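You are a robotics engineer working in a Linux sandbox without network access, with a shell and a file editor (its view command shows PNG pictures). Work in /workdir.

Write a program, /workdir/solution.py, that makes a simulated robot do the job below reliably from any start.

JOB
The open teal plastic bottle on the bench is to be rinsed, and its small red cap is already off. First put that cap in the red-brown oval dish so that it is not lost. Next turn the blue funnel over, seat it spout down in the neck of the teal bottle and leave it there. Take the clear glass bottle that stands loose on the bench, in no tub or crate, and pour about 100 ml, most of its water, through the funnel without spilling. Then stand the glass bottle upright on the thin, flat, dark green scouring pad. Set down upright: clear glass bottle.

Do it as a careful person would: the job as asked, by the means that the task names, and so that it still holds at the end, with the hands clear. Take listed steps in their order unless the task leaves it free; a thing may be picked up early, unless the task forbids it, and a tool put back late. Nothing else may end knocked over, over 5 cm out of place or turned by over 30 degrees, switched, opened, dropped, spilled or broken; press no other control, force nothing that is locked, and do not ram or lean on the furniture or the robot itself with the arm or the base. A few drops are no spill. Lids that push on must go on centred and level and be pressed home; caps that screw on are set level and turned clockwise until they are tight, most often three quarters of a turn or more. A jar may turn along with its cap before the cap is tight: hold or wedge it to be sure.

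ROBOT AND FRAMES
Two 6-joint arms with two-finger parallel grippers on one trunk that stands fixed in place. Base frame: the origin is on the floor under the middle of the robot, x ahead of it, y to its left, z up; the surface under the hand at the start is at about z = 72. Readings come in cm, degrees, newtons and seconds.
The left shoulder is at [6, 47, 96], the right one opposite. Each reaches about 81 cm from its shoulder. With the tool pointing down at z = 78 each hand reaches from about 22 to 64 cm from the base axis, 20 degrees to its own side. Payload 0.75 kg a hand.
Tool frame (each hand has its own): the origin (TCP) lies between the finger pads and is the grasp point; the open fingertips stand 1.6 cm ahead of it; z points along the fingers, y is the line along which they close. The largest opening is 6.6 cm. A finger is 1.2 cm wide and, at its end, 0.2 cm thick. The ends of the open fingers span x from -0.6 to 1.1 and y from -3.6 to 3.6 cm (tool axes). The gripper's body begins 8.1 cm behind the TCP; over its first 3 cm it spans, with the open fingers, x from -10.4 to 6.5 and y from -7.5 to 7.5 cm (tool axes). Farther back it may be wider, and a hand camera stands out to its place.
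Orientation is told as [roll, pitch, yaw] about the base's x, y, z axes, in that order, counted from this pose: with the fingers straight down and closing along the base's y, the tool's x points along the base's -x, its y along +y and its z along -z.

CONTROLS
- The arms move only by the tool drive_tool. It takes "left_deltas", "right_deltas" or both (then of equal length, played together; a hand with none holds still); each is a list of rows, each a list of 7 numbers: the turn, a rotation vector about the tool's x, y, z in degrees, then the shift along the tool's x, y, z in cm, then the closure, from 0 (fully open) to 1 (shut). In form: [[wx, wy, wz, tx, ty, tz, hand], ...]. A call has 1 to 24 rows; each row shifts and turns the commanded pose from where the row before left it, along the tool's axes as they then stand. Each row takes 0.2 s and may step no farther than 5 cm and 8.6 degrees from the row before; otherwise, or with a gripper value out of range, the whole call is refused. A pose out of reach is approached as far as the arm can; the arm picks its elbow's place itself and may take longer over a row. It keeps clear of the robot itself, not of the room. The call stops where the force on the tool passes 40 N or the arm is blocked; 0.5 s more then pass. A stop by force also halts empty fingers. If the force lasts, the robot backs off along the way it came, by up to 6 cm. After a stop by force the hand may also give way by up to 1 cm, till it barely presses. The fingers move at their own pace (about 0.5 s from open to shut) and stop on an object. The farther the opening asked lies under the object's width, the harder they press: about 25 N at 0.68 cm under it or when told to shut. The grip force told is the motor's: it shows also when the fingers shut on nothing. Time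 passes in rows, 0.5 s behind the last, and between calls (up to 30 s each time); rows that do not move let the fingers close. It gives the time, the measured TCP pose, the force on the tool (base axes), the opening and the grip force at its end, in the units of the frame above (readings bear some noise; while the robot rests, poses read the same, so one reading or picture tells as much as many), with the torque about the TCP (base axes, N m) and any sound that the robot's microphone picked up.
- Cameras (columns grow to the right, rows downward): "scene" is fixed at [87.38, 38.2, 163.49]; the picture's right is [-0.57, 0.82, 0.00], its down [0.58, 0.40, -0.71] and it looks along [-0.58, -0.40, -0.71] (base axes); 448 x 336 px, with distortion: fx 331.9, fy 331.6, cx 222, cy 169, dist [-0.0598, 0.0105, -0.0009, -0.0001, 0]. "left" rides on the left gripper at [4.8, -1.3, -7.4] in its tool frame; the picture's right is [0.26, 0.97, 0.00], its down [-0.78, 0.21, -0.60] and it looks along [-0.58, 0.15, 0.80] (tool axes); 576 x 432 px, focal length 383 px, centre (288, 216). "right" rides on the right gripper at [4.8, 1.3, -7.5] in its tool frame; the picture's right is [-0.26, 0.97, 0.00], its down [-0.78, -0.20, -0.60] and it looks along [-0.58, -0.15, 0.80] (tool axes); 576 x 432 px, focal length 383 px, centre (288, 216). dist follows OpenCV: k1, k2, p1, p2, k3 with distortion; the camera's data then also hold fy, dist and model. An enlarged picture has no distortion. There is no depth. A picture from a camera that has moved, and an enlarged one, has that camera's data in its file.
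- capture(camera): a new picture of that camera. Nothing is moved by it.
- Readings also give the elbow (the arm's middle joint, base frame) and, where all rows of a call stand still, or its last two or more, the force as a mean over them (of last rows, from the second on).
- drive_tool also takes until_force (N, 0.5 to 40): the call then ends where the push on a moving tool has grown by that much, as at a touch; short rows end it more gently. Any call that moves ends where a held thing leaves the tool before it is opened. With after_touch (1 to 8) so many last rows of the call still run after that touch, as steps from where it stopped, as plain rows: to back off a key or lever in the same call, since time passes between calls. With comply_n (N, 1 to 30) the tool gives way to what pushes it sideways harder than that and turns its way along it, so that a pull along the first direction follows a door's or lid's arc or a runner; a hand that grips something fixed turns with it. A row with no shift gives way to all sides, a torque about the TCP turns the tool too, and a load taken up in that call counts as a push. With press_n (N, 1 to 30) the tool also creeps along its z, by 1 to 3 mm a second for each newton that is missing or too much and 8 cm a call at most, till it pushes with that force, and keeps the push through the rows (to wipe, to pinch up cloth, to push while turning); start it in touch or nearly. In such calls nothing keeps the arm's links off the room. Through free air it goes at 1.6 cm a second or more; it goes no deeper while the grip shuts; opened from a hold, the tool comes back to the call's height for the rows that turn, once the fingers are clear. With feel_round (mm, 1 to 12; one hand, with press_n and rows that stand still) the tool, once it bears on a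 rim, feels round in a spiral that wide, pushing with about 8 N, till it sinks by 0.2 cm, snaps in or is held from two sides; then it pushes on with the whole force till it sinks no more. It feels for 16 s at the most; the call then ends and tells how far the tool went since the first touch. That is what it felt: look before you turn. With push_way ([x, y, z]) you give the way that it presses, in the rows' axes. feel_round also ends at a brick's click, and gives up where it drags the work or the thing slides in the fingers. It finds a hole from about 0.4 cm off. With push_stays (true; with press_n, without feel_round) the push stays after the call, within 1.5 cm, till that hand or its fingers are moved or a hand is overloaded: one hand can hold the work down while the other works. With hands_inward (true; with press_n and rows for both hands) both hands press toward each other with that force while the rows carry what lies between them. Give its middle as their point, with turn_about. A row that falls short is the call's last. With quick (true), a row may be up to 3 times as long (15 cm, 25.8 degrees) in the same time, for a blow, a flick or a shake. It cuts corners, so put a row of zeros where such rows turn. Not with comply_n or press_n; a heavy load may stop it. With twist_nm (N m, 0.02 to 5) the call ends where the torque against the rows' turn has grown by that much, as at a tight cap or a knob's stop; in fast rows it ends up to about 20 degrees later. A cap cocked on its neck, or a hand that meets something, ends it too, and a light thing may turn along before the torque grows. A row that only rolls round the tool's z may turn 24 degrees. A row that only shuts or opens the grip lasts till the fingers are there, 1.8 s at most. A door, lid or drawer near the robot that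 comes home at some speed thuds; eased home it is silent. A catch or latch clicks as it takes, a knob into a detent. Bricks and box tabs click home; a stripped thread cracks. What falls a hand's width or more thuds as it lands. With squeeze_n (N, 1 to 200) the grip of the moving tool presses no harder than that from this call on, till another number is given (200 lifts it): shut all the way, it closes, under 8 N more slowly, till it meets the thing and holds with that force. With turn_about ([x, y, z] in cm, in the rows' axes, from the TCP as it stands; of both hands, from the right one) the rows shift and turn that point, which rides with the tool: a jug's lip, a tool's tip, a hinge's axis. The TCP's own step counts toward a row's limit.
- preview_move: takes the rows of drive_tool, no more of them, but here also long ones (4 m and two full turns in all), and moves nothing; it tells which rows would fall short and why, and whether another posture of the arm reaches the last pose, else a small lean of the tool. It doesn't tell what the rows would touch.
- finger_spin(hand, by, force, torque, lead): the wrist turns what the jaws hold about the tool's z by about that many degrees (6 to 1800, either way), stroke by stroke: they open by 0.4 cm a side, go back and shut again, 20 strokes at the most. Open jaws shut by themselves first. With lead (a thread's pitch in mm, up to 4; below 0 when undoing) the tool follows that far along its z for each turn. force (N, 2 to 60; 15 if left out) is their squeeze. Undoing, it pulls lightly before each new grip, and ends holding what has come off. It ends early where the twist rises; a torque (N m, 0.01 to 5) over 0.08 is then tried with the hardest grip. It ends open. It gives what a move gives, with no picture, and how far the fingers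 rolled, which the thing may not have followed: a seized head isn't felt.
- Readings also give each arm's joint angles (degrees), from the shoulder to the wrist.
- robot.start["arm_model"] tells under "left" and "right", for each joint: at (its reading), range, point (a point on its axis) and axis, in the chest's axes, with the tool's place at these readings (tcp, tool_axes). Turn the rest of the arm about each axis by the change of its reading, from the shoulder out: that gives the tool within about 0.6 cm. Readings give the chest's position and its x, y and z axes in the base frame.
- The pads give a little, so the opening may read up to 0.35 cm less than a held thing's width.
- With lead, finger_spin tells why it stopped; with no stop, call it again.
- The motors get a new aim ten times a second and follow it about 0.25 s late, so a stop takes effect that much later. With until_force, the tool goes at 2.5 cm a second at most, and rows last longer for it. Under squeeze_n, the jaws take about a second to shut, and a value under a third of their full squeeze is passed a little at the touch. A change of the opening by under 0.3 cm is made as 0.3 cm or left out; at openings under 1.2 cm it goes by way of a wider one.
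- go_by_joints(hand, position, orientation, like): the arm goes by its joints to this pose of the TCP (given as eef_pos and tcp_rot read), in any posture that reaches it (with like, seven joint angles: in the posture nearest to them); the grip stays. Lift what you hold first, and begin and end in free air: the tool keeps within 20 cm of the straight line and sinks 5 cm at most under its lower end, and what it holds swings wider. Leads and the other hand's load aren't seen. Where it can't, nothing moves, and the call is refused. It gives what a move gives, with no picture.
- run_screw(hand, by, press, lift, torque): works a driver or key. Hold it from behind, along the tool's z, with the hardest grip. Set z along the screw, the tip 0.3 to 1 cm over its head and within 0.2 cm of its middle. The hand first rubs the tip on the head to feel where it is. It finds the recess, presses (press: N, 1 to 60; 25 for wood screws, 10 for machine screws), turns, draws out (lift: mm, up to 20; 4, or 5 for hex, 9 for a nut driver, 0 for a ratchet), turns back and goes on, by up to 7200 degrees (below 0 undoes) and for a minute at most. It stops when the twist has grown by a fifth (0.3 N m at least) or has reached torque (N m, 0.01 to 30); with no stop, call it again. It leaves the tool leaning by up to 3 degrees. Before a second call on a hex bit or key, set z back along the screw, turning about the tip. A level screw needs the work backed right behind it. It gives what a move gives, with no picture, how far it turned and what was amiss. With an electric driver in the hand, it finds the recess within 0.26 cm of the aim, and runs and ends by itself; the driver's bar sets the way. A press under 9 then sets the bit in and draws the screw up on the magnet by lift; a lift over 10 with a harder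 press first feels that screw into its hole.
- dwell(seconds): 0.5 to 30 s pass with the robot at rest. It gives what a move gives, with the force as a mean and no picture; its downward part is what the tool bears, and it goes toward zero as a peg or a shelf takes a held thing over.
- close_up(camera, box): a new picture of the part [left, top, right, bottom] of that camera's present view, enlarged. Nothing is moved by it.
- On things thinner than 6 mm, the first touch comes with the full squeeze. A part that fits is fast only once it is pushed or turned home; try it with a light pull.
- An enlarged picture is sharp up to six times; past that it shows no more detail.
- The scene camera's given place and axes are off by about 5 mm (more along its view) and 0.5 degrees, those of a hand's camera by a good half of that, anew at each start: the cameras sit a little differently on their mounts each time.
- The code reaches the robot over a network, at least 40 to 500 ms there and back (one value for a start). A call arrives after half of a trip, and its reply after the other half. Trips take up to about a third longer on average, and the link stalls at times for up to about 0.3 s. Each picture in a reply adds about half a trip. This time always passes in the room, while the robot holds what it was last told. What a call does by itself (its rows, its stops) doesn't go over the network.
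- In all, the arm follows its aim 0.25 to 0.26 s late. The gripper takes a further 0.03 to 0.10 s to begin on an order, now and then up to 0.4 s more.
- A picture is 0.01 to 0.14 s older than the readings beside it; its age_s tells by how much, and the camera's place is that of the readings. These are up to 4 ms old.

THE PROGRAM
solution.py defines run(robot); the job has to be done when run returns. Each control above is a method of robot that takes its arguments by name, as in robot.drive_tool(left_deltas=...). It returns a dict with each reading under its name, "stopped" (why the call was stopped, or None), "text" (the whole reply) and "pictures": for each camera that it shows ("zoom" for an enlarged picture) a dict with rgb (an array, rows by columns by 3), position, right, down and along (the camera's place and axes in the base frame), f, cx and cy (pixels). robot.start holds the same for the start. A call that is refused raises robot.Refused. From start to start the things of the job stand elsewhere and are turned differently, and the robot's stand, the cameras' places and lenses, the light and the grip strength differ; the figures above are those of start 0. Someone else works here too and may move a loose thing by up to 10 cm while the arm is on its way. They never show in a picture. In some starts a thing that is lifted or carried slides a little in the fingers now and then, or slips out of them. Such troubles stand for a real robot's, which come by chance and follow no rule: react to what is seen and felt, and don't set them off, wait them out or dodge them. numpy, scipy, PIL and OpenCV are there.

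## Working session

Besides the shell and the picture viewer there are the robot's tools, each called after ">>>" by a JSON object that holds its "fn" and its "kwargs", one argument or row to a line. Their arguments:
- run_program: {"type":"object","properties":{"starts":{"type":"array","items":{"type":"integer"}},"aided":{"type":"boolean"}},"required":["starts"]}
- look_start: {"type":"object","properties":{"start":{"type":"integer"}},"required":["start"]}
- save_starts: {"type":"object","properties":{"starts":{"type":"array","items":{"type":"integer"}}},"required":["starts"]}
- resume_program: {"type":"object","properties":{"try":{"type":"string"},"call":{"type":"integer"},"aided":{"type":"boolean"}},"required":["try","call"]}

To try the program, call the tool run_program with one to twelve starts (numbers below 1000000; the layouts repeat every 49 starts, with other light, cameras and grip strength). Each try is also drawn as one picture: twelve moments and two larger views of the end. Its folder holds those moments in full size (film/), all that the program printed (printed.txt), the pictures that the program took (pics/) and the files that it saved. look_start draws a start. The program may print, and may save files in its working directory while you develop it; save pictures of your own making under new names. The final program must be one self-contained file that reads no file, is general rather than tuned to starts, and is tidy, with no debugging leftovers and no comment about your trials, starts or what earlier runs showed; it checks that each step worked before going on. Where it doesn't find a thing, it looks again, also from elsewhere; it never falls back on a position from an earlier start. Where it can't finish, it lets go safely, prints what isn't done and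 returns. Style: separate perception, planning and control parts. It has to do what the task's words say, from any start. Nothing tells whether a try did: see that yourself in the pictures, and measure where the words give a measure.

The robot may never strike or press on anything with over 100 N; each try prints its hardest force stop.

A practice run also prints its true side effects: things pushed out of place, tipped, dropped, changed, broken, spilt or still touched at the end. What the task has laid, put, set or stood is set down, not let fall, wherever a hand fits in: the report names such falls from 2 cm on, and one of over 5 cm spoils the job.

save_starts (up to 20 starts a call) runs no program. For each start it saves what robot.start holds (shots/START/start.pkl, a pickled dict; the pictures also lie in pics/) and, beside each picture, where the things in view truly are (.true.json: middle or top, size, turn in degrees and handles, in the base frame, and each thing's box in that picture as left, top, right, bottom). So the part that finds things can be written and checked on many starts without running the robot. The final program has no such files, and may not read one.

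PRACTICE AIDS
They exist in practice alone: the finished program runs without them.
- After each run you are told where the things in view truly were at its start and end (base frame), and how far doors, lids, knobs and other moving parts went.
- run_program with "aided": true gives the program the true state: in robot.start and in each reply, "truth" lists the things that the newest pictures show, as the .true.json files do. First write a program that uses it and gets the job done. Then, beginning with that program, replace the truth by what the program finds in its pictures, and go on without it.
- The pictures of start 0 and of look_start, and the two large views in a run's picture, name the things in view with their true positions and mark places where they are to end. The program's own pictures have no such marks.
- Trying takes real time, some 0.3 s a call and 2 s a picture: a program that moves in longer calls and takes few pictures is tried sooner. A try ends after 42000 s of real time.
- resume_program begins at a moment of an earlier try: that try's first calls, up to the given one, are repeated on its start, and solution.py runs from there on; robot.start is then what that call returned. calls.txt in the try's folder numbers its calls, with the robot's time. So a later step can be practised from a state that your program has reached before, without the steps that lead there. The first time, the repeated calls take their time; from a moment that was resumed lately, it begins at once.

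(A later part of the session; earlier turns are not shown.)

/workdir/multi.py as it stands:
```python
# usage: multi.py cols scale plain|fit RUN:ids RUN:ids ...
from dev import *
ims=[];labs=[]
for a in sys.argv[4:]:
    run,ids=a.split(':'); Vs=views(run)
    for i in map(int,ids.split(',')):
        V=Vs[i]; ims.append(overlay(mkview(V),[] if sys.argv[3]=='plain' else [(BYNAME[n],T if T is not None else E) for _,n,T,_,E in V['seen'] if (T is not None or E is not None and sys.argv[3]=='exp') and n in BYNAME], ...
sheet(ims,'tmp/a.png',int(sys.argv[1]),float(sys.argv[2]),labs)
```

```bash
cd /workdir && awk '/stand_glass/{f=1} f' runs/048_start331/trace.txt | cut -c1-200 | head -110; echo; echo ======334;  awk '/seat_funnel/{f=1} f' runs/048_start334/trace.txt | cut -c1-200 | head -50
```

```text
[374s c191] stand_glass
[374s c191] find_anew teal bottle
  v54 c192 scene spot teal bottle: [53.18 -5.33 72.16] ax [-0. -0.  1.] sup 0.69 vis 1.00 
  v54 c192 scene spot oval dish: [29.05 12.58 71.84] ax [ 0. -0.  1.] sup 0.88 vis 1.00 
  v54 c192 scene spot scouring pad: [ 60.82 -18.36  72.04] ax [-0.  0.  1.] sup 0.96 vis 0.66 
  plan left 0.8 [  0. -11.  78.   0. 112.   0.] [46.  46.  44.5 37.3  8.5] 0.0s
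  v55 c194 in hand glass bottle: height 7.71 slide -0.13 gap 5.57
  plan right 6.8 [ 10.  35.  99. -75. -48.  47.] [10.5 46.   8.8 27.7 10.2] 0.2s
[380s c194] line_up right glass bottle 
  plan right 6.8 [ 10.  35.  99. -75. -48.  47.] [10.5 46.   8.8 27.7 10.2] 0.3s
  v56 c196 in hand glass bottle: height 7.59 slide 0.15 gap 5.57
  plan left 3.4 [ 60.  30.  83. -20.  29.  29.] [ 6.  20.4 18.3 18.1 12.9] 0.1s
  v57 c199 left track glass bottle: [ 58.06 -21.2   80.92] ax [-0.02  0.06  1.  ] sup 0.73 vis 1.00 
  v57 c199 left track scouring pad: [ 64.96 -20.9   68.98] ax [-0.07  0.04  1.  ] sup 0.77 vis 1.00 
  v58 c200 scene track glass bottle: NONE
  v58 c200 scene track scouring pad: [ 60.96 -19.17  71.06] ax [-0.12  0.03  0.99] sup 0.68 vis 1.00 
  OFFSET glass bottle -> scouring pad [  6.87   0.32 -11.45] expected [ 3.09  5.35 -8.36]
  plan left 1.2 [  0. -11.  78.   0. 112.   0.] [46.  46.  44.5 37.3  8.5] 0.1s
  plan right None 0.1s
Trying again: the way to the scouring pad is blocked.
[403s c202] stand_glass
[403s c202] find_anew teal bottle
  v59 c203 scene spot teal bottle: [53.14 -5.22 72.01] ax [-0. -0.  1.] sup 0.68 vis 1.00 
  v59 c203 scene spot oval dish: [29.06 12.61 71.89] ax [ 0. -0.  1.] sup 0.88 vis 1.00 
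  v59 c203 scene spot scouring pad: [ 60.79 -18.35  72.05] ax [-0.  0.  1.] sup 0.98 vis 0.66 
  v60 c204 in hand glass bottle: height 7.74 slide 0.4 gap 5.57
  plan right 5.4 [ 10.  35. 100. -76. -48.  48.] [10.7 46.   8.8 27.9 10.2] 0.2s
[403s c204] line_up right glass bottle 
  plan right 5.4 [ 10.  35. 100. -76. -48.  48.] [10.7 46.   8.8 27.9 10.2] 0.2s
  v61 c205 in hand glass bottle: height 8.14 slide 0.02 gap 5.57
  plan left 3.4 [ 60.  31.  82. -19.  29.  28.] [ 5.7 19.8 17.9 18.1 12.7] 0.1s
  v62 c208 left track glass bottle: [ 57.98 -21.3   80.65] ax [-0.03  0.07  1.  ] sup 0.74 vis 1.00 
  v62 c208 left track scouring pad: [ 64.83 -20.83  69.06] ax [-0.07  0.04  1.  ] sup 0.78 vis 1.00 
  v63 c209 scene track glass bottle: NONE
  v63 c209 scene track scouring pad: [ 61.15 -19.91  70.04] ax [-0.1   0.05  0.99] sup 0.62 vis 1.00 
  OFFSET glass bottle -> scouring pad [  6.82   0.49 -11.09] expected [ 3.06  5.37 -7.94]
  plan left 1.2 [  0. -11.  78.   0. 112.   0.] [46.  46.  44.5 37.3  8.5] 0.0s
  plan right None 0.1s
Trying again: the way to the scouring pad is blocked.
[423s c211] stand_glass
[423s c211] find_anew teal bottle
  v64 c212 scene spot teal bottle: [53.12 -5.21 72.01] ax [ 0. -0.  1.] sup 0.68 vis 1.00 
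  v64 c212 scene spot oval dish: [29.1  12.59 71.89] ax [ 0. -0.  1.] sup 0.87 vis 1.00 
  v64 c212 scene spot scouring pad: [ 60.82 -18.34  72.05] ax [-0.  0.  1.] sup 0.98 vis 0.66 
  v65 c213 in hand glass bottle: height 8.16 slide 0.2 gap 5.57
  plan right 5.4 [ 10.  34.  99. -76. -48.  48.] [10.8 46.   8.8 28.  10.2] 0.2s
[423s c213] line_up right glass bottle 
  plan right 5.4 [ 10.  34.  99. -76. -48.  48.] [10.8 46.   8.8 28.  10.2] 0.2s
  v66 c214 in hand glass bottle: height 8.36 slide -0.0 gap 5.57
  plan left 3.4 [ 60.  32.  81. -19.  29.  28.] [ 5.6 19.5 17.8 18.2 12.6] 0.1s
  v67 c217 left track glass bottle: [ 57.85 -21.33  80.4 ] ax [-0.    0.06  1.  ] sup 0.72 vis 1.00 
  v67 c217 left track scouring pad: [ 64.89 -20.9   69.03] ax [-0.07  0.04  1.  ] sup 0.77 vis 1.00 
  v68 c218 scene track glass bottle: NONE
  v68 c218 scene track scouring pad: [ 61.09 -19.76  70.19] ax [-0.1   0.06  0.99] sup 0.68 vis 1.00 
  OFFSET glass bottle -> scouring pad [  7.01   0.45 -10.87] expected [ 3.1   5.38 -7.74]
  plan left 1.2 [  0. -11.  78.   0. 112.   0.] [46.  46.  44.5 37.3  8.5] 0.0s
  plan right None 0.1s
Trying again: the way to the scouring pad is blocked.
[442s c220] stand_glass
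[442s c220] find_anew teal bottle
  v69 c221 scene spot teal bottle: [53.16 -5.21 71.99] ax [-0. -0.  1.] sup 0.66 vis 1.00 
  v69 c221 scene spot oval dish: [29.08 12.58 71.87] ax [ 0. -0.  1.] sup 0.89 vis 1.00 
  v69 c221 scene spot scouring pad: [ 60.81 -18.32  72.04] ax [-0.  0.  1.] sup 1.01 vis 0.65 
  v70 c222 in hand glass bottle: height 8.36 slide 0.12 gap 5.57
  plan right 5.4 [ 10.  34.  99. -76. -48.  48.] [10.7 46.   8.8 28.  10.2] 0.3s
[442s c222] line_up right glass bottle 
  plan right 5.4 [ 10.  34.  99. -76. -48.  48.] [10.7 46.   8.8 28.  10.2] 0.2s
  v71 c223 in hand glass bottle: height 8.49 slide 0.02 gap 5.57
  plan left 3.4 [ 59.  32.  81. -19.  29.  28.] [ 5.5 19.3 17.6 18.2 12.5] 0.1s
  v72 c226 left track glass bottle: [ 58.02 -21.4   80.38] ax [-0.04  0.07  1.  ] sup 0.74 vis 1.00 
  v72 c226 left track scouring pad: [ 64.64 -20.6   69.33] ax [-0.06  0.04  1.  ] sup 0.77 vis 1.00 
  v73 c227 scene track glass bottle: NONE
  v73 c227 scene track scouring pad: [ 61.19 -20.18  69.68] ax [-0.1   0.06  0.99] sup 0.62 vis 1.00 
  OFFSET glass bottle -> scouring pad [  6.59   0.82 -10.55] expected [ 3.09  5.4  -7.59]
  plan left 1.2 [  0. -11.  78.   0. 112.   0.] [46.  46.  44.5 37.3  8.5] 0.0s
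  plan right None 0.1s
Trying again: the way to the scouring pad is blocked.
[462s c229] stand_glass
[462s c229] find_anew teal bottle
  v74 c230 scene spot teal bottle: [53.13 -5.2  72.02] ax [ 0.   -0.01  1.  ] sup 0.69 vis 1.00 
  v74 c230 scene spot oval dish: [29.09 12.62 71.91] ax [ 0. -0.  1.] sup 0.90 vis 1.00 
  v74 c230 scene spot scouring pad: [ 60.82 -18.34  72.05] ax [-0.  0.  1.] sup 0.99 vis 0.66 
  v75 c231 in hand glass bottle: height 8.51 slide 0.07 gap 5.57
  plan right 5.4 [ 10.  34.  99. -76. -48.  48.] [10.8 46.   8.8 28.1 10.2] 0.3s
[462s c231] line_up right glass bottle 
  plan right 5.4 [ 10.  34.  99. -76. -48.  48.] [10.8 46.   8.8 28.1 10.2] 0.3s
  v76 c233 in hand glass bottle: height 8.59 slide -0.83 gap 5.57
  plan left 3.4 [ 60.  33.  80. -19.  29.  28.] [ 5.3 19.1 17.3 18.  12.5] 0.1s
  v77 c236 left track glass bottle: [ 57.64 -21.47  80.18] ax [0.   0.07 1.  ] sup 0.78 vis 1.00 
  v77 c236 left track scouring pad: [ 64.36 -20.24  69.55] ax [-0.05  0.05  1.  ] sup 0.78 vis 1.00 
  v78 c237 scene track glass bottle: NONE
  v78 c237 scene track scouring pad: [ 61.18 -20.08  69.78] ax [-0.08  0.06  1.  ] sup 0.64 vis 1.00 
  OFFSET glass bottle -> scouring pad [  6.7    1.25 -10.13] expected [ 3.85  5.55 -7.12]
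  RIGHTING [0. 0. 0.]
  v79 c241 in hand glass bottle: height 7.76 slide -0.03 gap 5.57
  v80 c242 left track glass bottle: [ 65.79 -20.77  72.49] ax [-0.09 -0.01  1.  ] sup 0.61 vis 1.00 
  v80 c242 left track scouring pad: [ 65.28 -21.01  68.91] ax [-0.08  0.05  1.  ] sup 0.62 vis 1.00 
  v81 c243 scene track glass bottle: [ 62.33 -21.54  73.16] ax [0.01 0.01 1.  ] sup 0.56 vis 1.00 
  v81 c243 scene track scouring pad: NONE
  OFFSET glass bottle -> scouring pad [-0.55 -0.21 -3.08] expected [-0.09 -0.01 -3.96]
  SINK left 5.97 foot z 72.4 z/Fz 80.1/9 80.0/10 80.2/-5
[491s c247] let_go right    
  v82 c253 left track glass bottle: [ 63.12 -20.07  72.33] ax [0.06 0.03 1.  ] sup 0.99 vis 1.00 
  v82 c253 left track scouring pad: [ 65.33 -21.05  68.92] ax [-0.07  0.04  1.  ] sup 0.55 vis 1.00 
  v83 c254 scene track glass bottle: [ 62.2  -22.4   71.18] ax [0.02 0.03 1.  ] sup 0.81 vis 1.00 
  v83 c254 scene track scouring pad: [ 61.31 -21.08  68.38] ax [-0.1   0.09  0.99] sup 0.47 vis 1.00 
  OFFSET glass bottle -> scouring pad [-1.    1.56 -0.92] expected [-0.46 -0.1  -2.02]
  plan left 1.2 [  0. -11.  78.   0. 112.   0.] [46.  46.  44.5 37.3  8.5] 0.0s
  plan right 2.3 [  0. -11.  78.   0. 112.   0.] [38.5 46.  44.5 37.3 23.6] 0.0s
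The job is done.

======334
[98s c49] seat_funnel
  plan left 1.6 [  0. -11.  78.   0. 112.   0.] [42.9 46.  44.5 37.3  9.2] 0.0s
  plan left None 0.1s
  plan right 14.8 [ 46.  48.  99.   7. -48.  -4.] [ 1.2 46.   5.7 14.4 21.7] 0.2s
[104s c50] pick right funnel
[104s c50] inspect right funnel
  plan right 1.8 [44. 23. 89.  0. 37. -1.] [ 5.1 46.  18.6 24.4 26.9] 0.1s
  v17 c52 right spot funnel: [59.82  5.01 71.46] ax [-0.01 -0.01  1.  ] sup 0.95 vis 1.00 
  plan right None 0.0s
Trying again: there is no way to take the funnel to the teal bottle.
[110s c52] seat_funnel
  plan right 0.9 [  0. -11.  78.   0. 112.   0.] [26.9 46.  44.5 37.3 28.3] 0.0s
  plan left None 0.1s
  plan right None 0.0s
[115s c53] hand_over funnel  
  plan left 13.8 [  56.   39.   97. -106.   44.  134.] [16.2 46.  11.6 14.3  9.1] 1.4s
  plan left None 0.1s
  plan right 4.8 [ 58.  44. 124.  19. -73.  -4.] [ 3.2 46.   4.3  2.7 34.6] 0.6s
  plan right 4.2 [ 56.  44. 125.   6. -73.  -1.] [ 4.  46.   4.3  3.4 35.8] 0.6s
  plan right 8.2 [ 57.  38. 134.   7. -72.  -1.] [ 2.7 46.   5.7  1.6 38.8] 0.2s
  plan right 11.8 [ 60.  38. 134.  20. -72.  -3.] [ 2.1 46.   5.7  1.  37.6] 0.2s
[115s c53] pick left funnel
[115s c53] inspect left funnel
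  plan left 0.7 [38. 28. 71.  2. 66. -7.] [16.7 46.  22.3 29.6  7.8] 0.1s
  v18 c55 left spot funnel: [59.82  4.83 71.19] ax [0.02 0.01 1.  ] sup 0.90 vis 1.00 
  v18 c55 left spot scouring pad: [ 66.06 -18.88  71.3 ] ax [-0.02  0.05  1.  ] sup 0.94 vis 0.64 
  plan left 13.3 [ 52.  46. 106.  39. -57. -17.] [ 9.6 46.   5.7 10.   7.3] 1.2s
[131s c56] close_in left funnel   
  v19 c58 left track funnel: [59.65  6.38 71.17] ax [0. 0. 1.] sup 1.00 vis 0.33 
  v20 c61 left track funnel: [60.13  6.23 71.2 ] ax [ 0.01 -0.    1.  ] sup 0.97 vis 0.42 
  v21 c64 left track funnel: [60.24  6.   71.29] ax [ 0.02 -0.    1.  ] sup 0.95 vis 0.43 
  v22 c66 left track funnel: [60.35  5.78 71.34] ax [0.02 0.01 1.  ] sup 0.81 vis 0.49 
[156s c75] set_down left 
  v23 c76 in hand funnel: height 8.70 slide 0.18 gap 1.56
  plan left 9.1 [ 63.  39.  98.  54. -49. -34.] [11.4 46.   8.2 10.5 11. ] 0.1s
  v24 c78 in hand funnel: height 8.88 slide -0.04 gap 1.56
  SINK left 3.20 foot z 71.2 z/Fz 88.6/7 88.2/6 87.8/5 86.7/6 85.7/7 84.9/8 84.1/8 83.4/8 82.6/8 81.9/8 81.1/8 80.4/9 80.1/12 80.0/14 80.1/13 80.1/4
[183s c94] let_go left    
The left arm stopped: a pose was out of reach.
[193s c99] recover 
[199s c103] seat_funnel
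  plan left 2.7 [  0. -11.  78.   0. 112.   0.] [42.9 46.  44.5 37.3  9.2] 0.0s
  plan left None 0.1s
  plan right 8.1 [ 61.  39. 129.  23. -69.  -5.] [ 3.9 46.   5.7  1.3 37.1] 0.4s
[209s c105] pick right funnel
[209s c105] inspect right funnel
  plan right 0.8 [ 49.  12.  95.   3.  59. -13.] [ 9.2 46.  22.7 19.  35. ] 0.2s
  v25 c107 right spot oval dish: [52.09 39.51 71.35] ax [0.06 0.19 0.98] sup 0.59 vis 0.74 
  v25 c107 right spot funnel: [43.68 -1.48 71.4 ] ax [-0.    0.01  1.  ] sup 0.89 vis 1.00 
  plan right 10.1 [ 62.  38. 131.  23. -71.  -4.] [ 3.5 46.   5.7  0.7 37.9] 0.3s
```

```bash
cd /workdir && python multi.py 3 0.9 fit 048_start331:57,58,80,81,82,83
```

```text
(no output)
```

View /workdir/tmp/a.png

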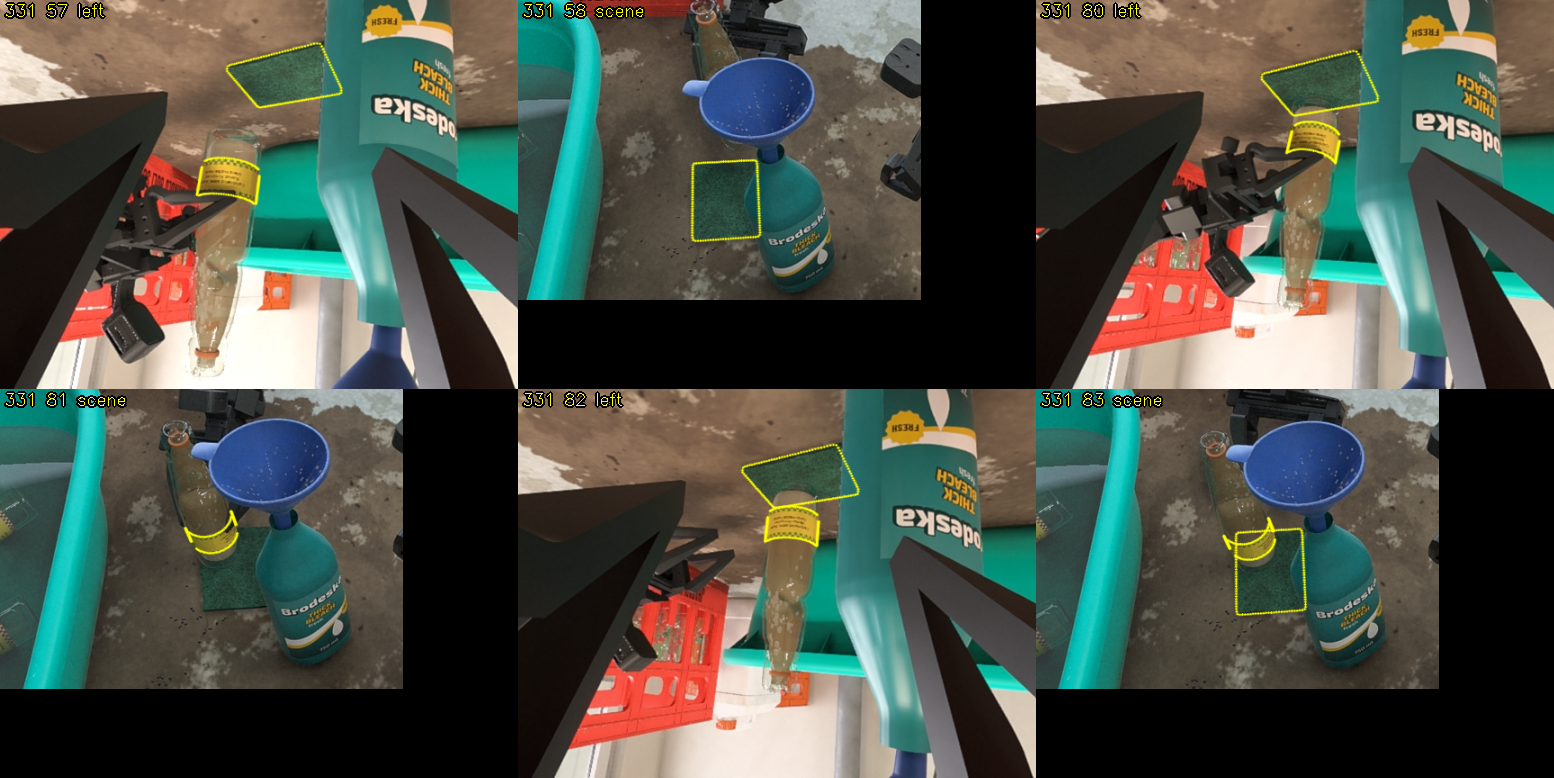

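```bash
cd /workdir && awk '/stand_glass/{f=1} f' runs/048_start323/trace.txt | cut -c1-210 | tail -n +150 | grep -v "plan \|dish" | head -80
```

```text
[662s c339] set_down right 
  v96 c340 in hand glass bottle: height 8.26 slide 0.07 gap 5.29
  v97 c343 in hand glass bottle: height 8.33 slide -0.03 gap 5.29
  SINK left 5.38 foot z 73.4 z/Fz 87.6/3 86.9/3 86.2/1 85.4/2 84.4/4 83.6/4 82.9/4 82.1/5 81.7/9 81.7/11 81.7/12 81.7/2
[697s c355] let_go right    
[714s c361] pick left glass bottle
[714s c361] inspect left glass bottle
  v98 c363 left spot glass bottle: [34.68  4.74 70.83] ax [-0.05 -0.06  1.  ] sup 0.82 vis 1.00 
[729s c364] close_in left glass bottle   
  v99 c366 left track glass bottle: [31.32  3.1  72.24] ax [-0.03  0.01  1.  ] sup 0.94 vis 0.91 
  v100 c370 left track glass bottle: [31.92  2.67 72.34] ax [-0.03  0.01  1.  ] sup 0.89 vis 1.00 
  v101 c373 left track glass bottle: [32.33  2.63 72.21] ax [-0.03  0.    1.  ] sup 0.75 vis 0.81 
  v102 c383 in hand glass bottle: height 7.61 slide 0.2 gap 5.33
[755s c383] line_up left glass bottle 
  v103 c385 in hand glass bottle: height 7.81 slide 0.02 gap 5.33
  v104 c387 right track glass bottle: NONE
  v104 c387 right track scouring pad: [61.8  -2.24 75.04] ax [-0.02  0.02  1.  ] sup 0.84 vis 1.00 
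  v105 c388 scene track glass bottle: NONE
  v105 c388 scene track scouring pad: [60.52 -2.36 72.55] ax [ 0.07 -0.02  1.  ] sup 0.69 vis 1.00 
  OFFSET glass bottle -> scouring pad None expected [ 3.31 -7.96 -8.87]
[765s c388] find_anew scouring pad right
  v106 c389 right spot scouring pad: [61.98 -2.02 74.77] ax [-0.02  0.01  1.  ] sup 0.84 vis 1.00 
  v107 c390 scene spot scouring pad: [60.17 -2.44 72.04] ax [0.   0.01 1.  ] sup 0.82 vis 1.00 
  v108 c393 in hand glass bottle: height 7.83 slide -0.03 gap 5.33
  v109 c396 right track glass bottle: [57.9   5.7  80.39] ax [-0.05  0.04  1.  ] sup 0.48 vis 1.00 
  v109 c396 right track scouring pad: [61.7  -5.57 71.77] ax [-0.05  0.07  1.  ] sup 0.92 vis 1.00 
  v110 c397 scene track glass bottle: NONE
  v110 c397 scene track scouring pad: [60.29 -0.98 74.93] ax [-0.1  -0.04  0.99] sup 0.64 vis 1.00 
  OFFSET glass bottle -> scouring pad [  3.77 -11.23  -8.12] expected [ 3.35 -7.75 -8.96]
  RIGHTING [0. 0. 0.]
  v111 c402 in hand glass bottle: height 7.81 slide -0.0 gap 5.33
  v112 c403 right track glass bottle: [62.35 -3.22 77.16] ax [-0.07  0.09  0.99] sup 0.78 vis 1.00 
  v112 c403 right track scouring pad: [61.56 -5.69 71.82] ax [-0.05  0.08  1.  ] sup 0.92 vis 1.00 
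  v113 c404 scene track glass bottle: NONE
  v113 c404 scene track scouring pad: [60.26 -0.76 75.21] ax [-0.1  -0.04  0.99] sup 0.57 vis 1.00 
  OFFSET glass bottle -> scouring pad [-0.82 -2.43 -4.84] expected [-0.17 -2.47 -3.8 ]
The left arm stopped: a pose is out of reach.
[796s c407] recover 
STOP 408 stopped in row 5 (left hand): the force on the tool passed its limit at 40  ('left', [60.03, -3.9, 80.1], [-4.0, 2.5, 1.9], [37.8, 68.7, 0.0, 48.6, 99.5, 21.1, -108.3])
[797s c408] stand_glass
[797s c408] find_anew teal bottle
  v115 c411 in hand glass bottle: height 7.81 slide 0.07 gap 5.33
[804s c411] hand_over glass bottle left 
[804s c411] set_down left 
  v116 c412 in hand glass bottle: height 7.88 slide 0.05 gap 5.33
STOP 413 stopped in row 5 (left hand): the force on the tool passed its limit at 40  ('left', [59.14, -3.2, 79.96], [-15.7, 15.0, 8.0], [37.5, 66.1, 0.0, 52.7, 95.1, 22.0, -103.7])
  OFFPATH left [  38.   69.   49.  100.   21. -108.] -> [[35.0, 2.0, 92.0, 52.0, 30.0, -57.0], [38.0, 36.0, 85.0, 71.0, 83.0, -120.0], [38.0, 42.0, 86.0, 72.0, 81.0, -127.0]] got [  38.   66.   53.   95.   22. 
The left arm stopped: stopped in row 5 (left hand): the force on the tool passed its limit at 40 N (the readings are from after the stop); the commanded pose is now the measured one.
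[814s c413] recover 
STOP 414 stopped in row 6 (left hand): the force on the tool passed its limit at 40  ('left', [58.91, -3.09, 79.96], [-11.6, 10.2, 5.9], [37.7, 65.5, 0.0, 54.1, 98.3, 21.8, -107.4])
[816s c414] stand_glass
[816s c414] find_anew teal bottle
  v118 c416 in hand glass bottle: height 7.93 slide -0.08 gap 5.33
[816s c416] hand_over glass bottle left 
[816s c416] set_down left 
  v119 c417 in hand glass bottle: height 7.86 slide -0.03 gap 5.33
  v120 c420 in hand glass bottle: height 7.83 slide -0.08 gap 5.33
  SINK left 3.65 foot z 71.6 z/Fz 88.2/1 87.5/2 86.8/1 86.0/1 85.2/3 84.3/4 83.4/4 82.5/4 81.8/2 81.0/4 80.3/5 79.5/6 79.4/14 79.4/12 79.4/-0
[854s c435] let_go left    
[869s c441] pick right glass bottle
[869s c441] inspect right glass bottle
  v121 c443 right spot glass bottle: [33.2   6.69 73.09] ax [-0.04 -0.02  1.  ] sup 0.85 vis 1.00 
[883s c444] close_in right glass bottle   
  v122 c446 right track glass bottle: [32.53  4.29 74.27] ax [-0.08 -0.04  1.  ] sup 0.97 vis 1.00 
  v123 c449 right track glass bottle: [32.8   4.3  74.28] ax [-0.09 -0.04  1.  ] sup 0.98 vis 1.00 
  v124 c452 right track glass bottle: [32.92  4.39 73.96] ax [-0.09 -0.05  1.  ] sup 0.95 vis 0.74 
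  v125 c462 in hand glass bottle: height 7.82 slide 0.4 gap 5.39
[906s c462] line_up right glass bottle 
  v126 c465 in hand glass bottle: height 8.22 slide 0.05 gap 5.28
  v127 c467 left track glass bottle: [ 56.4  -14.06  75.83] ax [ 0.09 -0.04  0.99] sup 0.66 vis 1.00 
  v127 c467 left track scouring pad: NONE
  v128 c468 scene track glass bottle: [ 57.27 -15.73  77.21] ax [0.05 0.04 1.  ] sup 0.68 vis 1.00 
  v128 c468 scene track scouring pad: NONE
  OFFSET glass bottle -> scouring pad None expected [ 3.29  7.99 -7.62]
[920s c468] find_anew scouring pad left
  v130 c470 scene spot teal bottle: [49.19 -5.25 71.85] ax [0. 0. 1.] sup 0.60 vis 1.00 
  v130 c470 scene spot scouring pad: [56.53  1.19 72.17] ax [-0. -0.  1.] sup 0.99 vis 0.88 
Trying again: the way to the scouring pad is blocked.
[927s c471] set_down right 
  v131 c472 in hand glass bottle: height 8.27 slide 0.02 gap 5.28
```

```bash
cd /workdir && cat src/cam.py dev.py ed.py reh.sh build.sh; cat t_tight2.py; cat rehearse.py
```

```text
# ========================================================================================================================
# Perception
# ========================================================================================================================

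BENCH, BENCH_EDGE = 72.0, 20.0  # the height of its top, and how far ahead it begins


def ramp(x, a, b):
    return np.clip((x - a) / (b - a), 0.0, 1.0)


class Colour:
    """A range of hue (degrees), saturation and brightness (0 to 255), with soft borders."""

    def __init__(self, hue, saturation, brightness=(12, 25), too_vivid=(300, 301)):
        self.hue, self.saturation, self.brightness, self.too_vivid = hue, saturation, brightness, too_vivid

    def likeness(self, h, s, v):
        a, b, c, d = self.hue
        h = b + wrap(h - b)
        vivid = ramp(s, *self.too_vivid) * ramp(v, 30, 60)
        return ramp(h, a, b) * ramp(h, d, c) * ramp(s, *self.saturation) * ramp(v, *self.brightness) * (1 - vivid)


class View:
    """A picture with its camera; `frame` takes camera axes (right, down, along) to the base frame."""

    def __init__(self, picture, hand=None, screens=()):
        self.rgb = np.ascontiguousarray(picture["rgb"], np.uint8)
        axes = np.array([picture["right"], picture["down"], picture["along"]], float).T
        self.frame = pose(Rotation.from_matrix(axes).as_matrix(), picture["position"])
        self.eye = self.frame[:3, 3]
        self.f = float(picture["f"])
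        self.K = np.array([[self.f, 0, picture["cx"]], [0, picture.get("fy", self.f), picture["cy"]], [0, 0, 1]], float)
        self.dist = np.array(picture.get("dist", np.zeros(5)), float)
        self.height, self.width = self.rgb.shape[:2]
        self.hand = hand
        self.smooth = cv2.GaussianBlur(self.rgb.astype(np.float32), (0, 0), 0.7)
        h, s, v = np.moveaxis(cv2.cvtColor(self.smooth, cv2.COLOR_RGB2HSV), -1, 0)
        self.hsv = h, 255 * s, v
        self.maps = {}
        self.open = np.ones((self.height, self.width), np.float32)
        for points in screens:
            self.screen(points)

    def project(self, points):
        """Pixels of points; those behind or far beside the camera land far outside the picture."""
        p = apply(inverse(self.frame), points)
        depth = np.maximum(p[..., 2], 1e-3)
        x, y = p[..., 0] / depth, p[..., 1] / depth
        shrink = np.minimum(1.0, 20.0 / np.maximum(np.hypot(x, y), 1e-9))
        x, y = x * shrink, y * shrink
        if self.dist.any():
            k1, k2, p1, p2, _ = self.dist
            r2 = np.minimum(x * x + y * y, 1.5)
            gain = 1 + k1 * r2 + k2 * r2 * r2
            x, y = x * gain + 2 * p1 * x * y + p2 * (r2 + 2 * x * x), y * gain + p1 * (r2 + 2 * y * y) + 2 * p2 * x * y
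        return np.stack([self.K[0, 0] * x + self.K[0, 2] - 0.5, self.K[1, 1] * y + self.K[1, 2] - 0.5], -1)

    def screen(self, points, margin=3):
        """Mark the part of the picture that a convex body hides."""
        hull = cv2.convexHull(np.round(self.project(points)).astype(np.int32))
        cv2.fillConvexPoly(self.open, hull, 0.0)
        cv2.polylines(self.open, [hull], True, 0.0, 2 * margin + 1)

    def likeness(self, colour):
        if colour not in self.maps:
            self.maps[colour] = colour.likeness(*self.hsv).astype(np.float32)
        return self.maps[colour]

    def sample(self, image, points):
        """Values of an image of this view at a table of points; zero outside the picture."""
        uv = self.project(points).astype(np.float32)
        return cv2.remap(image, uv[..., 0], uv[..., 1], cv2.INTER_LINEAR)

    def shows(self, points):
        return self.sample(self.open, np.reshape(points, (-1, 1, 3))).reshape(np.shape(points)[:-1]) > 0.99
import pickle,json,sys,glob,os
for _f in ('kin','cam','see','water','plan','ways','arm'): exec(open(f'/workdir/src/{_f}.py').read())
from sheet import sheet
np.set_printoptions(precision=2,suppress=True,linewidth=170)
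def rectify(v,base,z0,z1,half,ppc=40,axis=UP,grid=True):
    base=np.array(base,float); side=unit(np.cross(base-v.eye,axis))
    zs=np.arange(z1,z0,-1/ppc); ys=np.arange(-half,half,1/ppc)
    G=base+zs[:,None,None]*axis+ys[None,:,None]*side
    uv=v.project(G).astype(np.float32)
    im=cv2.remap(np.ascontiguousarray(v.rgb[...,::-1]),uv[...,0],uv[...,1],cv2.INTER_CUBIC)
    if grid:
        for z in range(int(np.ceil(z0)),int(z1)+1):
            r=int(round((z1-z)*ppc)); cv2.putText(im,str(z),(0,r+4),0,.4,(255,255,0),1)
            for y in range(-int(half),int(half)+1): cv2.circle(im,(int(round((y+half)*ppc)),r),1,(0,0,255) if y==0 else (255,255,0),-1)
    return im
def logview(l):
    return View(l['pic'],screens=[apply(l['T'],b) for b in finger_bodies(l['gap'])] if l['cam']!='scene' else ())
def overlay(v,items,scale=1,shade=True):
    im=np.ascontiguousarray(v.rgb[...,::-1]).copy()
    if shade:
        e=cv2.morphologyEx(v.open,cv2.MORPH_GRADIENT,np.ones((2,2),np.uint8))>0; im[e]=(255,0,255)
    im=cv2.resize(im,None,fx=scale,fy=scale,interpolation=cv2.INTER_CUBIC)
    for thing,T in items:
        for p in [thing.patch]:
            for u in v.project(p.outline(T,v.eye,120)[0]):
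                u=(u+0.5)*scale-0.5
                if abs(u).max()<5000: cv2.circle(im,(int(round(u[0]*16)),int(round(u[1]*16))),12,(0,255,255),-1,cv2.LINE_AA,4)
    return im
def load(run): return pickle.load(open(glob.glob(f'runs/{run}*')[0]+'/log.pkl','rb'))
def runpic(run,name):
    d=glob.glob(f'runs/{run}*')[0]; p=json.load(open(f'{d}/pics/{name}.json')); p['rgb']=cv2.imread(f'{d}/pics/{name}.png')[...,::-1]; return p
BYNAME={t.name:t for t in list(globals().values()) if isinstance(t,Thing)}
def views(run):
    D=pickle.load(open(glob.glob(f'runs/{run}*')[0]+'/views.pkl','rb'))
    for V in D['views']: V['pic']['rgb']=cv2.imdecode(V['pic']['rgb'],1)
    return D['views']
def mkview(V): return View(V['pic'],None if V['cam']=='scene' else V['cam'],V['screens'])
def sub(f,a,b):
    s=open('/workdir/src/'+f).read(); assert s.count(a)==1,(f,a,s.count(a)); open('/workdir/src/'+f,'w').write(s.replace(a,b))
def between(f,a,b,new):
    s=open('/workdir/src/'+f).read(); i=s.index(a); j=s.index(b,i+1) if b else len(s); open('/workdir/src/'+f,'w').write(s[:i]+new+s[j:])
#!/bin/sh
cd /workdir; export OMP_NUM_THREADS=1
python rehearse.py 0:25 $* > tmp/r0.txt 2>&1 & python rehearse.py 25:49 $* > tmp/r1.txt 2>&1; wait; cat tmp/r0.txt tmp/r1.txt | cut -c1-260
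#!/bin/sh
cd /workdir; cat src/kin.py src/cam.py > solution.py
for f in see water plan ways arm look job $*; do printf '\n\n' >> solution.py; cat src/$f.py >> solution.py; done
python -m py_compile solution.py
exec(open('t_tight.py').read().split('for s in range(49)')[0])
r,l=l,r; l.q=np.array([0,-11,78,0,112,0.]); r.q=np.array([0,-11,78,0,112,0.]); r.gap=5.2
def ways2(T,side,step):
    return [(0,[shifted(A,9*UP-6*A[:3,0]),shifted(A,4*UP),A,shifted(A,-9*A[:3,0])],A) for yaw,end,s in product(range(-130,10,step),(0,1,-1),side) for A in [pose(about_z(yaw),T[:3,:2]@[2.4*end,s])]]
for s in (29,10,40,18,34):
    L=LAY[s]
    room=Room(); room.set_clutter(np.uint8(Room.CELLS[...,0]>L['scouring pad'][0,3]+10)); room.put(PAD,L['scouring pad'],1); room.put(BOTTLE,L['teal bottle'],1); room.seat(FUNNEL,BOTTLE,SEAT)
    r.load=GLASS; r.hold=centred(inverse(pose(tool_axes(0,20),GLASS_GRIP+[0.7,0,0])))
    print(s,room.place(PAD),(room.place(BOTTLE)-room.place(PAD))[:2].round(1),'|',*best(room,ways2(room.poses[PAD],[0],10))[:3])
print(r.kin.hand,np.linalg.norm(r.kin.upper),r.kin.fore,r.kin.limits)
# offline kinematic rehearsal: rehearse.py LAYOUTS|all [v] [seed=N] [move] [err]
import pickle,sys,time,builtins
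for _f in ('kin','cam','see','water','plan','ways','arm','look','job'): exec(compile(open(f'/workdir/src/{_f}.py').read(),_f,'exec'))
np.set_printoptions(precision=1,suppress=True,linewidth=170)
def PROBE(*a): pass
LAY=pickle.load(open('tmp/lay2.pkl','rb'))
for s,n,p in ((21,'oval dish',(33,20)),(22,'scouring pad',(66,-13.6)),(27,'glass bottle',(30,-35)),(30,'glass bottle',(33,-30)),(41,'scouring pad',(56,-8.6)),(44,'funnel',(55,12)),(44,'glass bottle',(35,-35))): LAY[s].setdefault(n,pose(about_z(90.),[*p,72]))
for _a in sys.argv:
    if _a.startswith('put='): _s,_n,_x,_y=_a[4:].split(','); LAY[int(_s)][next(k for k in LAY[int(_s)] if k.startswith(_n))][:2,3]=float(_x),float(_y)
START=pickle.load(open('shots/0/start.pkl','rb'))
BLACK=np.zeros((432,576,3),np.uint8)
class Refused(Exception): pass
GRIPS={CAP:(2.55,3.5),FUNNEL:(8.7,1.5),GLASS:(7.8,5.3)}
class Fake:
    Refused=Refused
    def __init__(s,lay,rng,move):
        s.start=START; s.rng=rng; s.t=0; s.n=0
        s.world={t:lay[t.name].copy() for t in THINGS}
        class D: start=START
        s.arms={k:Arm(D,k) for k in ('left','right')}
        for a in s.arms.values(): a.command=a.pose.copy()
        pad=s.world[PAD][:2,3]
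        taken=np.zeros(Room.CELLS.shape[:2],np.uint8); s.low=taken.copy()
        for poly,m in (([(6.5,91.9),(-17.2,100),(-27.4,66.6),(-3.7,58.5)],taken),([(-5,-35.5),(-14,-75),(20,-80),(25,-41)],taken),([(12,-26),(12,28),(50,28),(50,-26)],s.low)):
            P=(np.array(poly)+pad-Room.CELLS[0,0,:2])/2; cv2.fillPoly(m,[np.round(P[:,::-1]).astype(np.int32)],1)
        s.taken=taken|s.low; s.room=Room(); s.room.set_clutter(taken); s.room.poses=s.world
        s.worst=np.full(5,99.); s.where=['']*5; s.short=0; s.lift=(0,''); s.seated=False; s.water=124.; s.skip=(); s.move=move; s.log=[]
    def reply(s):
        r={'time':s.t,'stopped':None,'text':''}
        for k,a in s.arms.items():
            r[k+'_eef_pos']=a.pose[:3,3]; r[k+'_tcp_rot']=Rotation.from_matrix(a.pose[:3,:3]@TOOL_DOWN).as_euler('xyz',degrees=True)
            q=np.zeros(7); q[Kinematics.JOINTS]=a.q; r[k+'_joint angles']=q; r[k+'_finger_gap']=a.gap
        return r
    def drive_tool(s,left_deltas=None,right_deltas=None,**o):
        k='left' if left_deltas else 'right'; a=s.arms[k]; b=s.arms['right' if left_deltas else 'left']; s.n+=1; qs=[]; stop=None; short=False
        for row in left_deltas or right_deltas:
            if np.linalg.norm(row[:3])>8.6 or np.linalg.norm(row[3:6])>5: raise Refused('row too long')
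            a.command=a.command@pose(from_rotvec(row[:3]),row[3:6]); s.t+=0.2
            q=a.kin.nearest(a.command,a.q,margin=-1.0)
            if q is None: s.short+=1; a.command=a.pose.copy(); short=True; qs.append(a.q); break
            if a.load and q[1]+Arm.PLAY[1]<a.q[1]-0.3:
                M=a.kin.burden(a.q,a.load.mass-(124-s.water)/1000*(a.load is GLASS))
                if M>s.lift[0]: s.lift=(M,k[0]+':'+STEP[0])
            qn=np.clip(a.q,q-Arm.PLAY,q+Arm.PLAY); Tn=a.kin.forward(qn)
            if not (a.load and (Tn@a.hold)[2,3]<71.7 and Tn[2,3]<a.pose[2,3]): a.q,a.pose=qn,Tn
            want=6.6*(1-row[6])
            if a.load is None and row[6]==1.0:
                for t,(h,w) in GRIPS.items():
                    if np.linalg.norm(apply(s.world[t],h*UP)-a.pose[:3,3])<1.9: a.load,a.hold,a.width=t,inverse(a.pose)@s.world[t],w
            if a.load:
                s.world[a.load]=a.pose@a.hold
                if a.load is GLASS and lean(s.world[GLASS])>85:
                    up=s.world[GLASS][2,:3]; s.water=min(s.water,max(water_volume(up,up@OUTFLOW)+5,s.water-4))
                if want>a.width+0.2:
                    T=s.world[a.load]
                    if a.load is FUNNEL and T[2,2]<0: s.seated=True; s.world[FUNNEL]=s.world[BOTTLE]@SEAT
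                    else: s.world[a.load]=pose(np.eye(3),[*T[:2,3],72.4])
                    s.log.append((k,a.load.name)); a.load=None
            a.gap=a.width if a.load else want; qs.append(a.q)
        tcp=a.pose[:3,3]
        skip=[t for t,(h,w) in GRIPS.items() if min(np.linalg.norm(apply(s.world[t],h*UP)-a.kin.forward(q)[:3,3]) for q in qs)<8]
        if a.load is CAP or CAP in skip and distance(s.world[CAP],s.world[DISH])[0]<4: skip.append(DISH)
        if (a.load is FUNNEL or FUNNEL in skip) and s.world[FUNNEL][2,2]<-0.9: skip.append(BOTTLE)
        g=Planner(a,b,s.room).gaps(np.array(qs),skip+[PAD])
        for i in range(5):
            if g[i]<s.worst[i]: s.worst[i]=g[i]; s.where[i]=f'{k[0]}:{STEP[0]}'
        s.t+=0.5
        if s.move and s.n>=s.move[1] and all(x.load is not s.move[0] for x in s.arms.values()) and not (s.seated and s.move[0] is FUNNEL):
            t=s.move[0]; s.move=None
            for _ in range(200):
                d=about_z(s.rng.uniform(0,360))[:,0]*s.rng.uniform(4,10); T=shifted(s.world[t],d); B=moved_balls(T,t.balls); O=s.room.balls([t]+([FUNNEL] if t is BOTTLE and s.seated else []))
                A=[arm_balls(x,x.q[None]) for x in s.arms.values()]; O=np.vstack([O]+[np.c_[c[0],r] for c,r in A])
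                if (cdist(B[:,:3],O[:,:3])-O[:,3]-B[:,3:]).min()>2 and T[0,3]>23 and T[0,3]<s.world[PAD][0,3]+2 and s.room.clutter_gap(T[None,:3,3]).min()>12:
                    s.world[t]=T
                    if t is BOTTLE and s.seated: s.world[FUNNEL]=T@SEAT
                    if t is DISH and distance(s.world[CAP],shifted(T,-d))[0]<4: s.world[CAP]=shifted(s.world[CAP],d)
                    s.log.append(('moved',t.name,s.n,d[:2].round(1).tolist())); break
        r=s.reply(); r['stopped']=stop; r['text']='out of reach'*short; return r
    def capture(s,camera):
        if camera=='scene': return {'pictures':{'scene':START['pictures']['scene']}}
        a=s.arms[camera]; F=a.pose@a.mount
        return {'pictures':{camera:dict(rgb=BLACK,position=F[:3,3],right=F[:3,0],down=F[:3,1],along=F[:3,2],f=383,cx=288,cy=216)}}
    def close_up(s,camera,box): return {'pictures':{'zoom':START['pictures']['scene']}}
    def sight(s,view,thing):
        T=s.world[thing]; P=thing.patch.outline(T,view.eye,40)[0]
        balls=s.room.balls([thing,PAD]+([DISH] if thing is CAP else []))
        for a in s.arms.values():
            if view.hand is None or a.side!=view.hand.side: c,r=arm_balls(a,a.q[None],False); balls=np.vstack([balls,np.c_[c[0],r*0.8]])
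        ways=P-view.eye; al=np.clip((balls[:,:3]-view.eye)@ways.T/np.sum(ways**2,1),0,0.97)
        hid=np.any(np.linalg.norm(view.eye+al[...,None]*ways-balls[:,None,:3],axis=-1)<balls[:,3:]*0.9,0); sh=view.shows(P)
        return Sighting(shifted(T,s.rng.normal(0,0.05,3)),view,0.95*np.sum(sh&~hid)/max(sh.sum(),1),sh.mean())
R=[None]; STEP=['']
def spot(view,thing,places):
    a=R[0].sight(view,thing)
    return a if a.support>0.65 and a.in_view>0.55 and a.T[2,3]<74 and np.linalg.norm(places-a.T[:3,3],axis=1).min()<2 and (view.hand or R[0].rng.random()<0.7) else None
def track(view,thing,T,spread,turns=None,tilt=4.0):
    a=R[0].sight(view,thing)
    return a if a.support>0.5 and a.in_view>0.12 and distance(a.T,T)[0]<1.5*spread and (view.hand or R[0].rng.random()<0.5) else None
def slide_seen(view,thing,T,gap): return 0.0
def cap_in_dish(view,dish):
    a=R[0].sight(view,CAP); return a if a.in_view>0.8 and distance(a.T,dish)[0]<4 else None
def find_clutter(views,cells,poses): return R[0].taken|(cells[...,0]>max(T[0,3] for T in poses.values())+10)
Gauge.calibrate=lambda s,*a: 124.
Gauge.read=lambda s,*a: R[0].water
VERB='v' in sys.argv
def _trace(cls,name):
    f=getattr(cls,name)
    def g(self,*a,**k):
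        old=STEP[0]; STEP[0]=name+''.join('/'+getattr(x,'thing',x).name.split()[0] for x in a if isinstance(x,(Thing,Errand)))
        if VERB: builtins.print(f'[{R[0].t:.0f}s c{R[0].n}]',name,*[getattr(x,'side',getattr(x,'name','')) for x in a])
        try: return f(self,*a,**k)
        finally: STEP[0]=old
    setattr(cls,name,g)
for _n in ('survey','hunt','inspect','pick','close_in','cap_into_dish','seat_funnel','pour','stand_glass','line_up','recover','set_down','hand_over','rest','back_away','tip'):
    if _n!='tip' or not VERB: _trace(Job,_n)
_choose=Planner.choose; DEPTH=[0]
def _ch(self,options,skip=(),*a,**k):
    DEPTH[0]+=1; p=_choose(self,options,skip,*a,**k); DEPTH[0]-=1
    if VERB and (not DEPTH[0] or 'vv' in sys.argv): builtins.print('  '*DEPTH[0],' plan',self.arm.side,*(p and (round(float(p.cost),1),np.round(p.path[-1]),np.round(self.gaps(p.path[-1],skip),1)) or [None]))
    return p
Planner.choose=_ch
COSTS=[]
def _log(name):
    f=getattr(Planner,name)
    def g(self,e):
        p=f(self,e)
        if not DEPTH[0]: COSTS.append((name[5]+self.arm.side[0]+e.target.name[:2],p.cost if p else 99))
        return p
    setattr(Planner,name,g)
_log('plan_pick'); _log('plan_carry')
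MSG=[]
def print(*a):
    MSG.append(' '.join(map(str,a)))
    if VERB: builtins.print(*a)
if __name__=='__main__':
  seed=next((int(a[5:]) for a in sys.argv if a.startswith('seed=')),0); bad=0
  for s in (range(49) if sys.argv[1]=='all' else range(*map(int,sys.argv[1].split(':'))) if ':' in sys.argv[1] else map(int,sys.argv[1].split(','))):
    rng=np.random.default_rng(s+1000*seed); MSG.clear(); COSTS.clear(); t0=time.time()
    mv=None
    if 'move' in sys.argv:
        th=[CAP,DISH,FUNNEL,BOTTLE,GLASS,PAD][rng.integers(6)]; mv=(th,int(rng.uniform(*{CAP:(3,12),DISH:(3,25),FUNNEL:(3,45),BOTTLE:(3,62),GLASS:(3,100),PAD:(3,170)}[th])))
    r=R[0]=Fake(LAY[s],rng,mv); run(r)
    ok=MSG[-1]=='The job is done.'; bad+=not ok
    notes=[m for m in MSG[:-1] if not m.startswith('About')]
    tight=[f'{n} {g:.1f} {w}' for n,g,w,lim in zip(('things','arm','bench','stand','clutter'),r.worst,r.where,(1.0,2,-1,0.5,2)) if g<lim and (w!='r:tip' or g<0)]
    if r.lift[0]>11.2: tight.append('LIFT %.1f %s'%r.lift)
    if 'costs' in sys.argv: builtins.print(s,*[f'{k} {v:.0f}' for k,v in dict(COSTS).items()])
    if not ok or notes or tight or r.short or 'q' not in sys.argv:
        builtins.print(f"{s:2d} {'ok ' if ok else 'BAD'} {r.t:.0f}s {''.join(l[0][0] for l in r.log)} {'short %d'%r.short if r.short else ''}",'; '.join(tight),*notes[:3],*[l for l in r.log if l[0]=='moved'],f'({time.time()-t0:.0f})',flush=True)
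  builtins.print('bad',bad)
```

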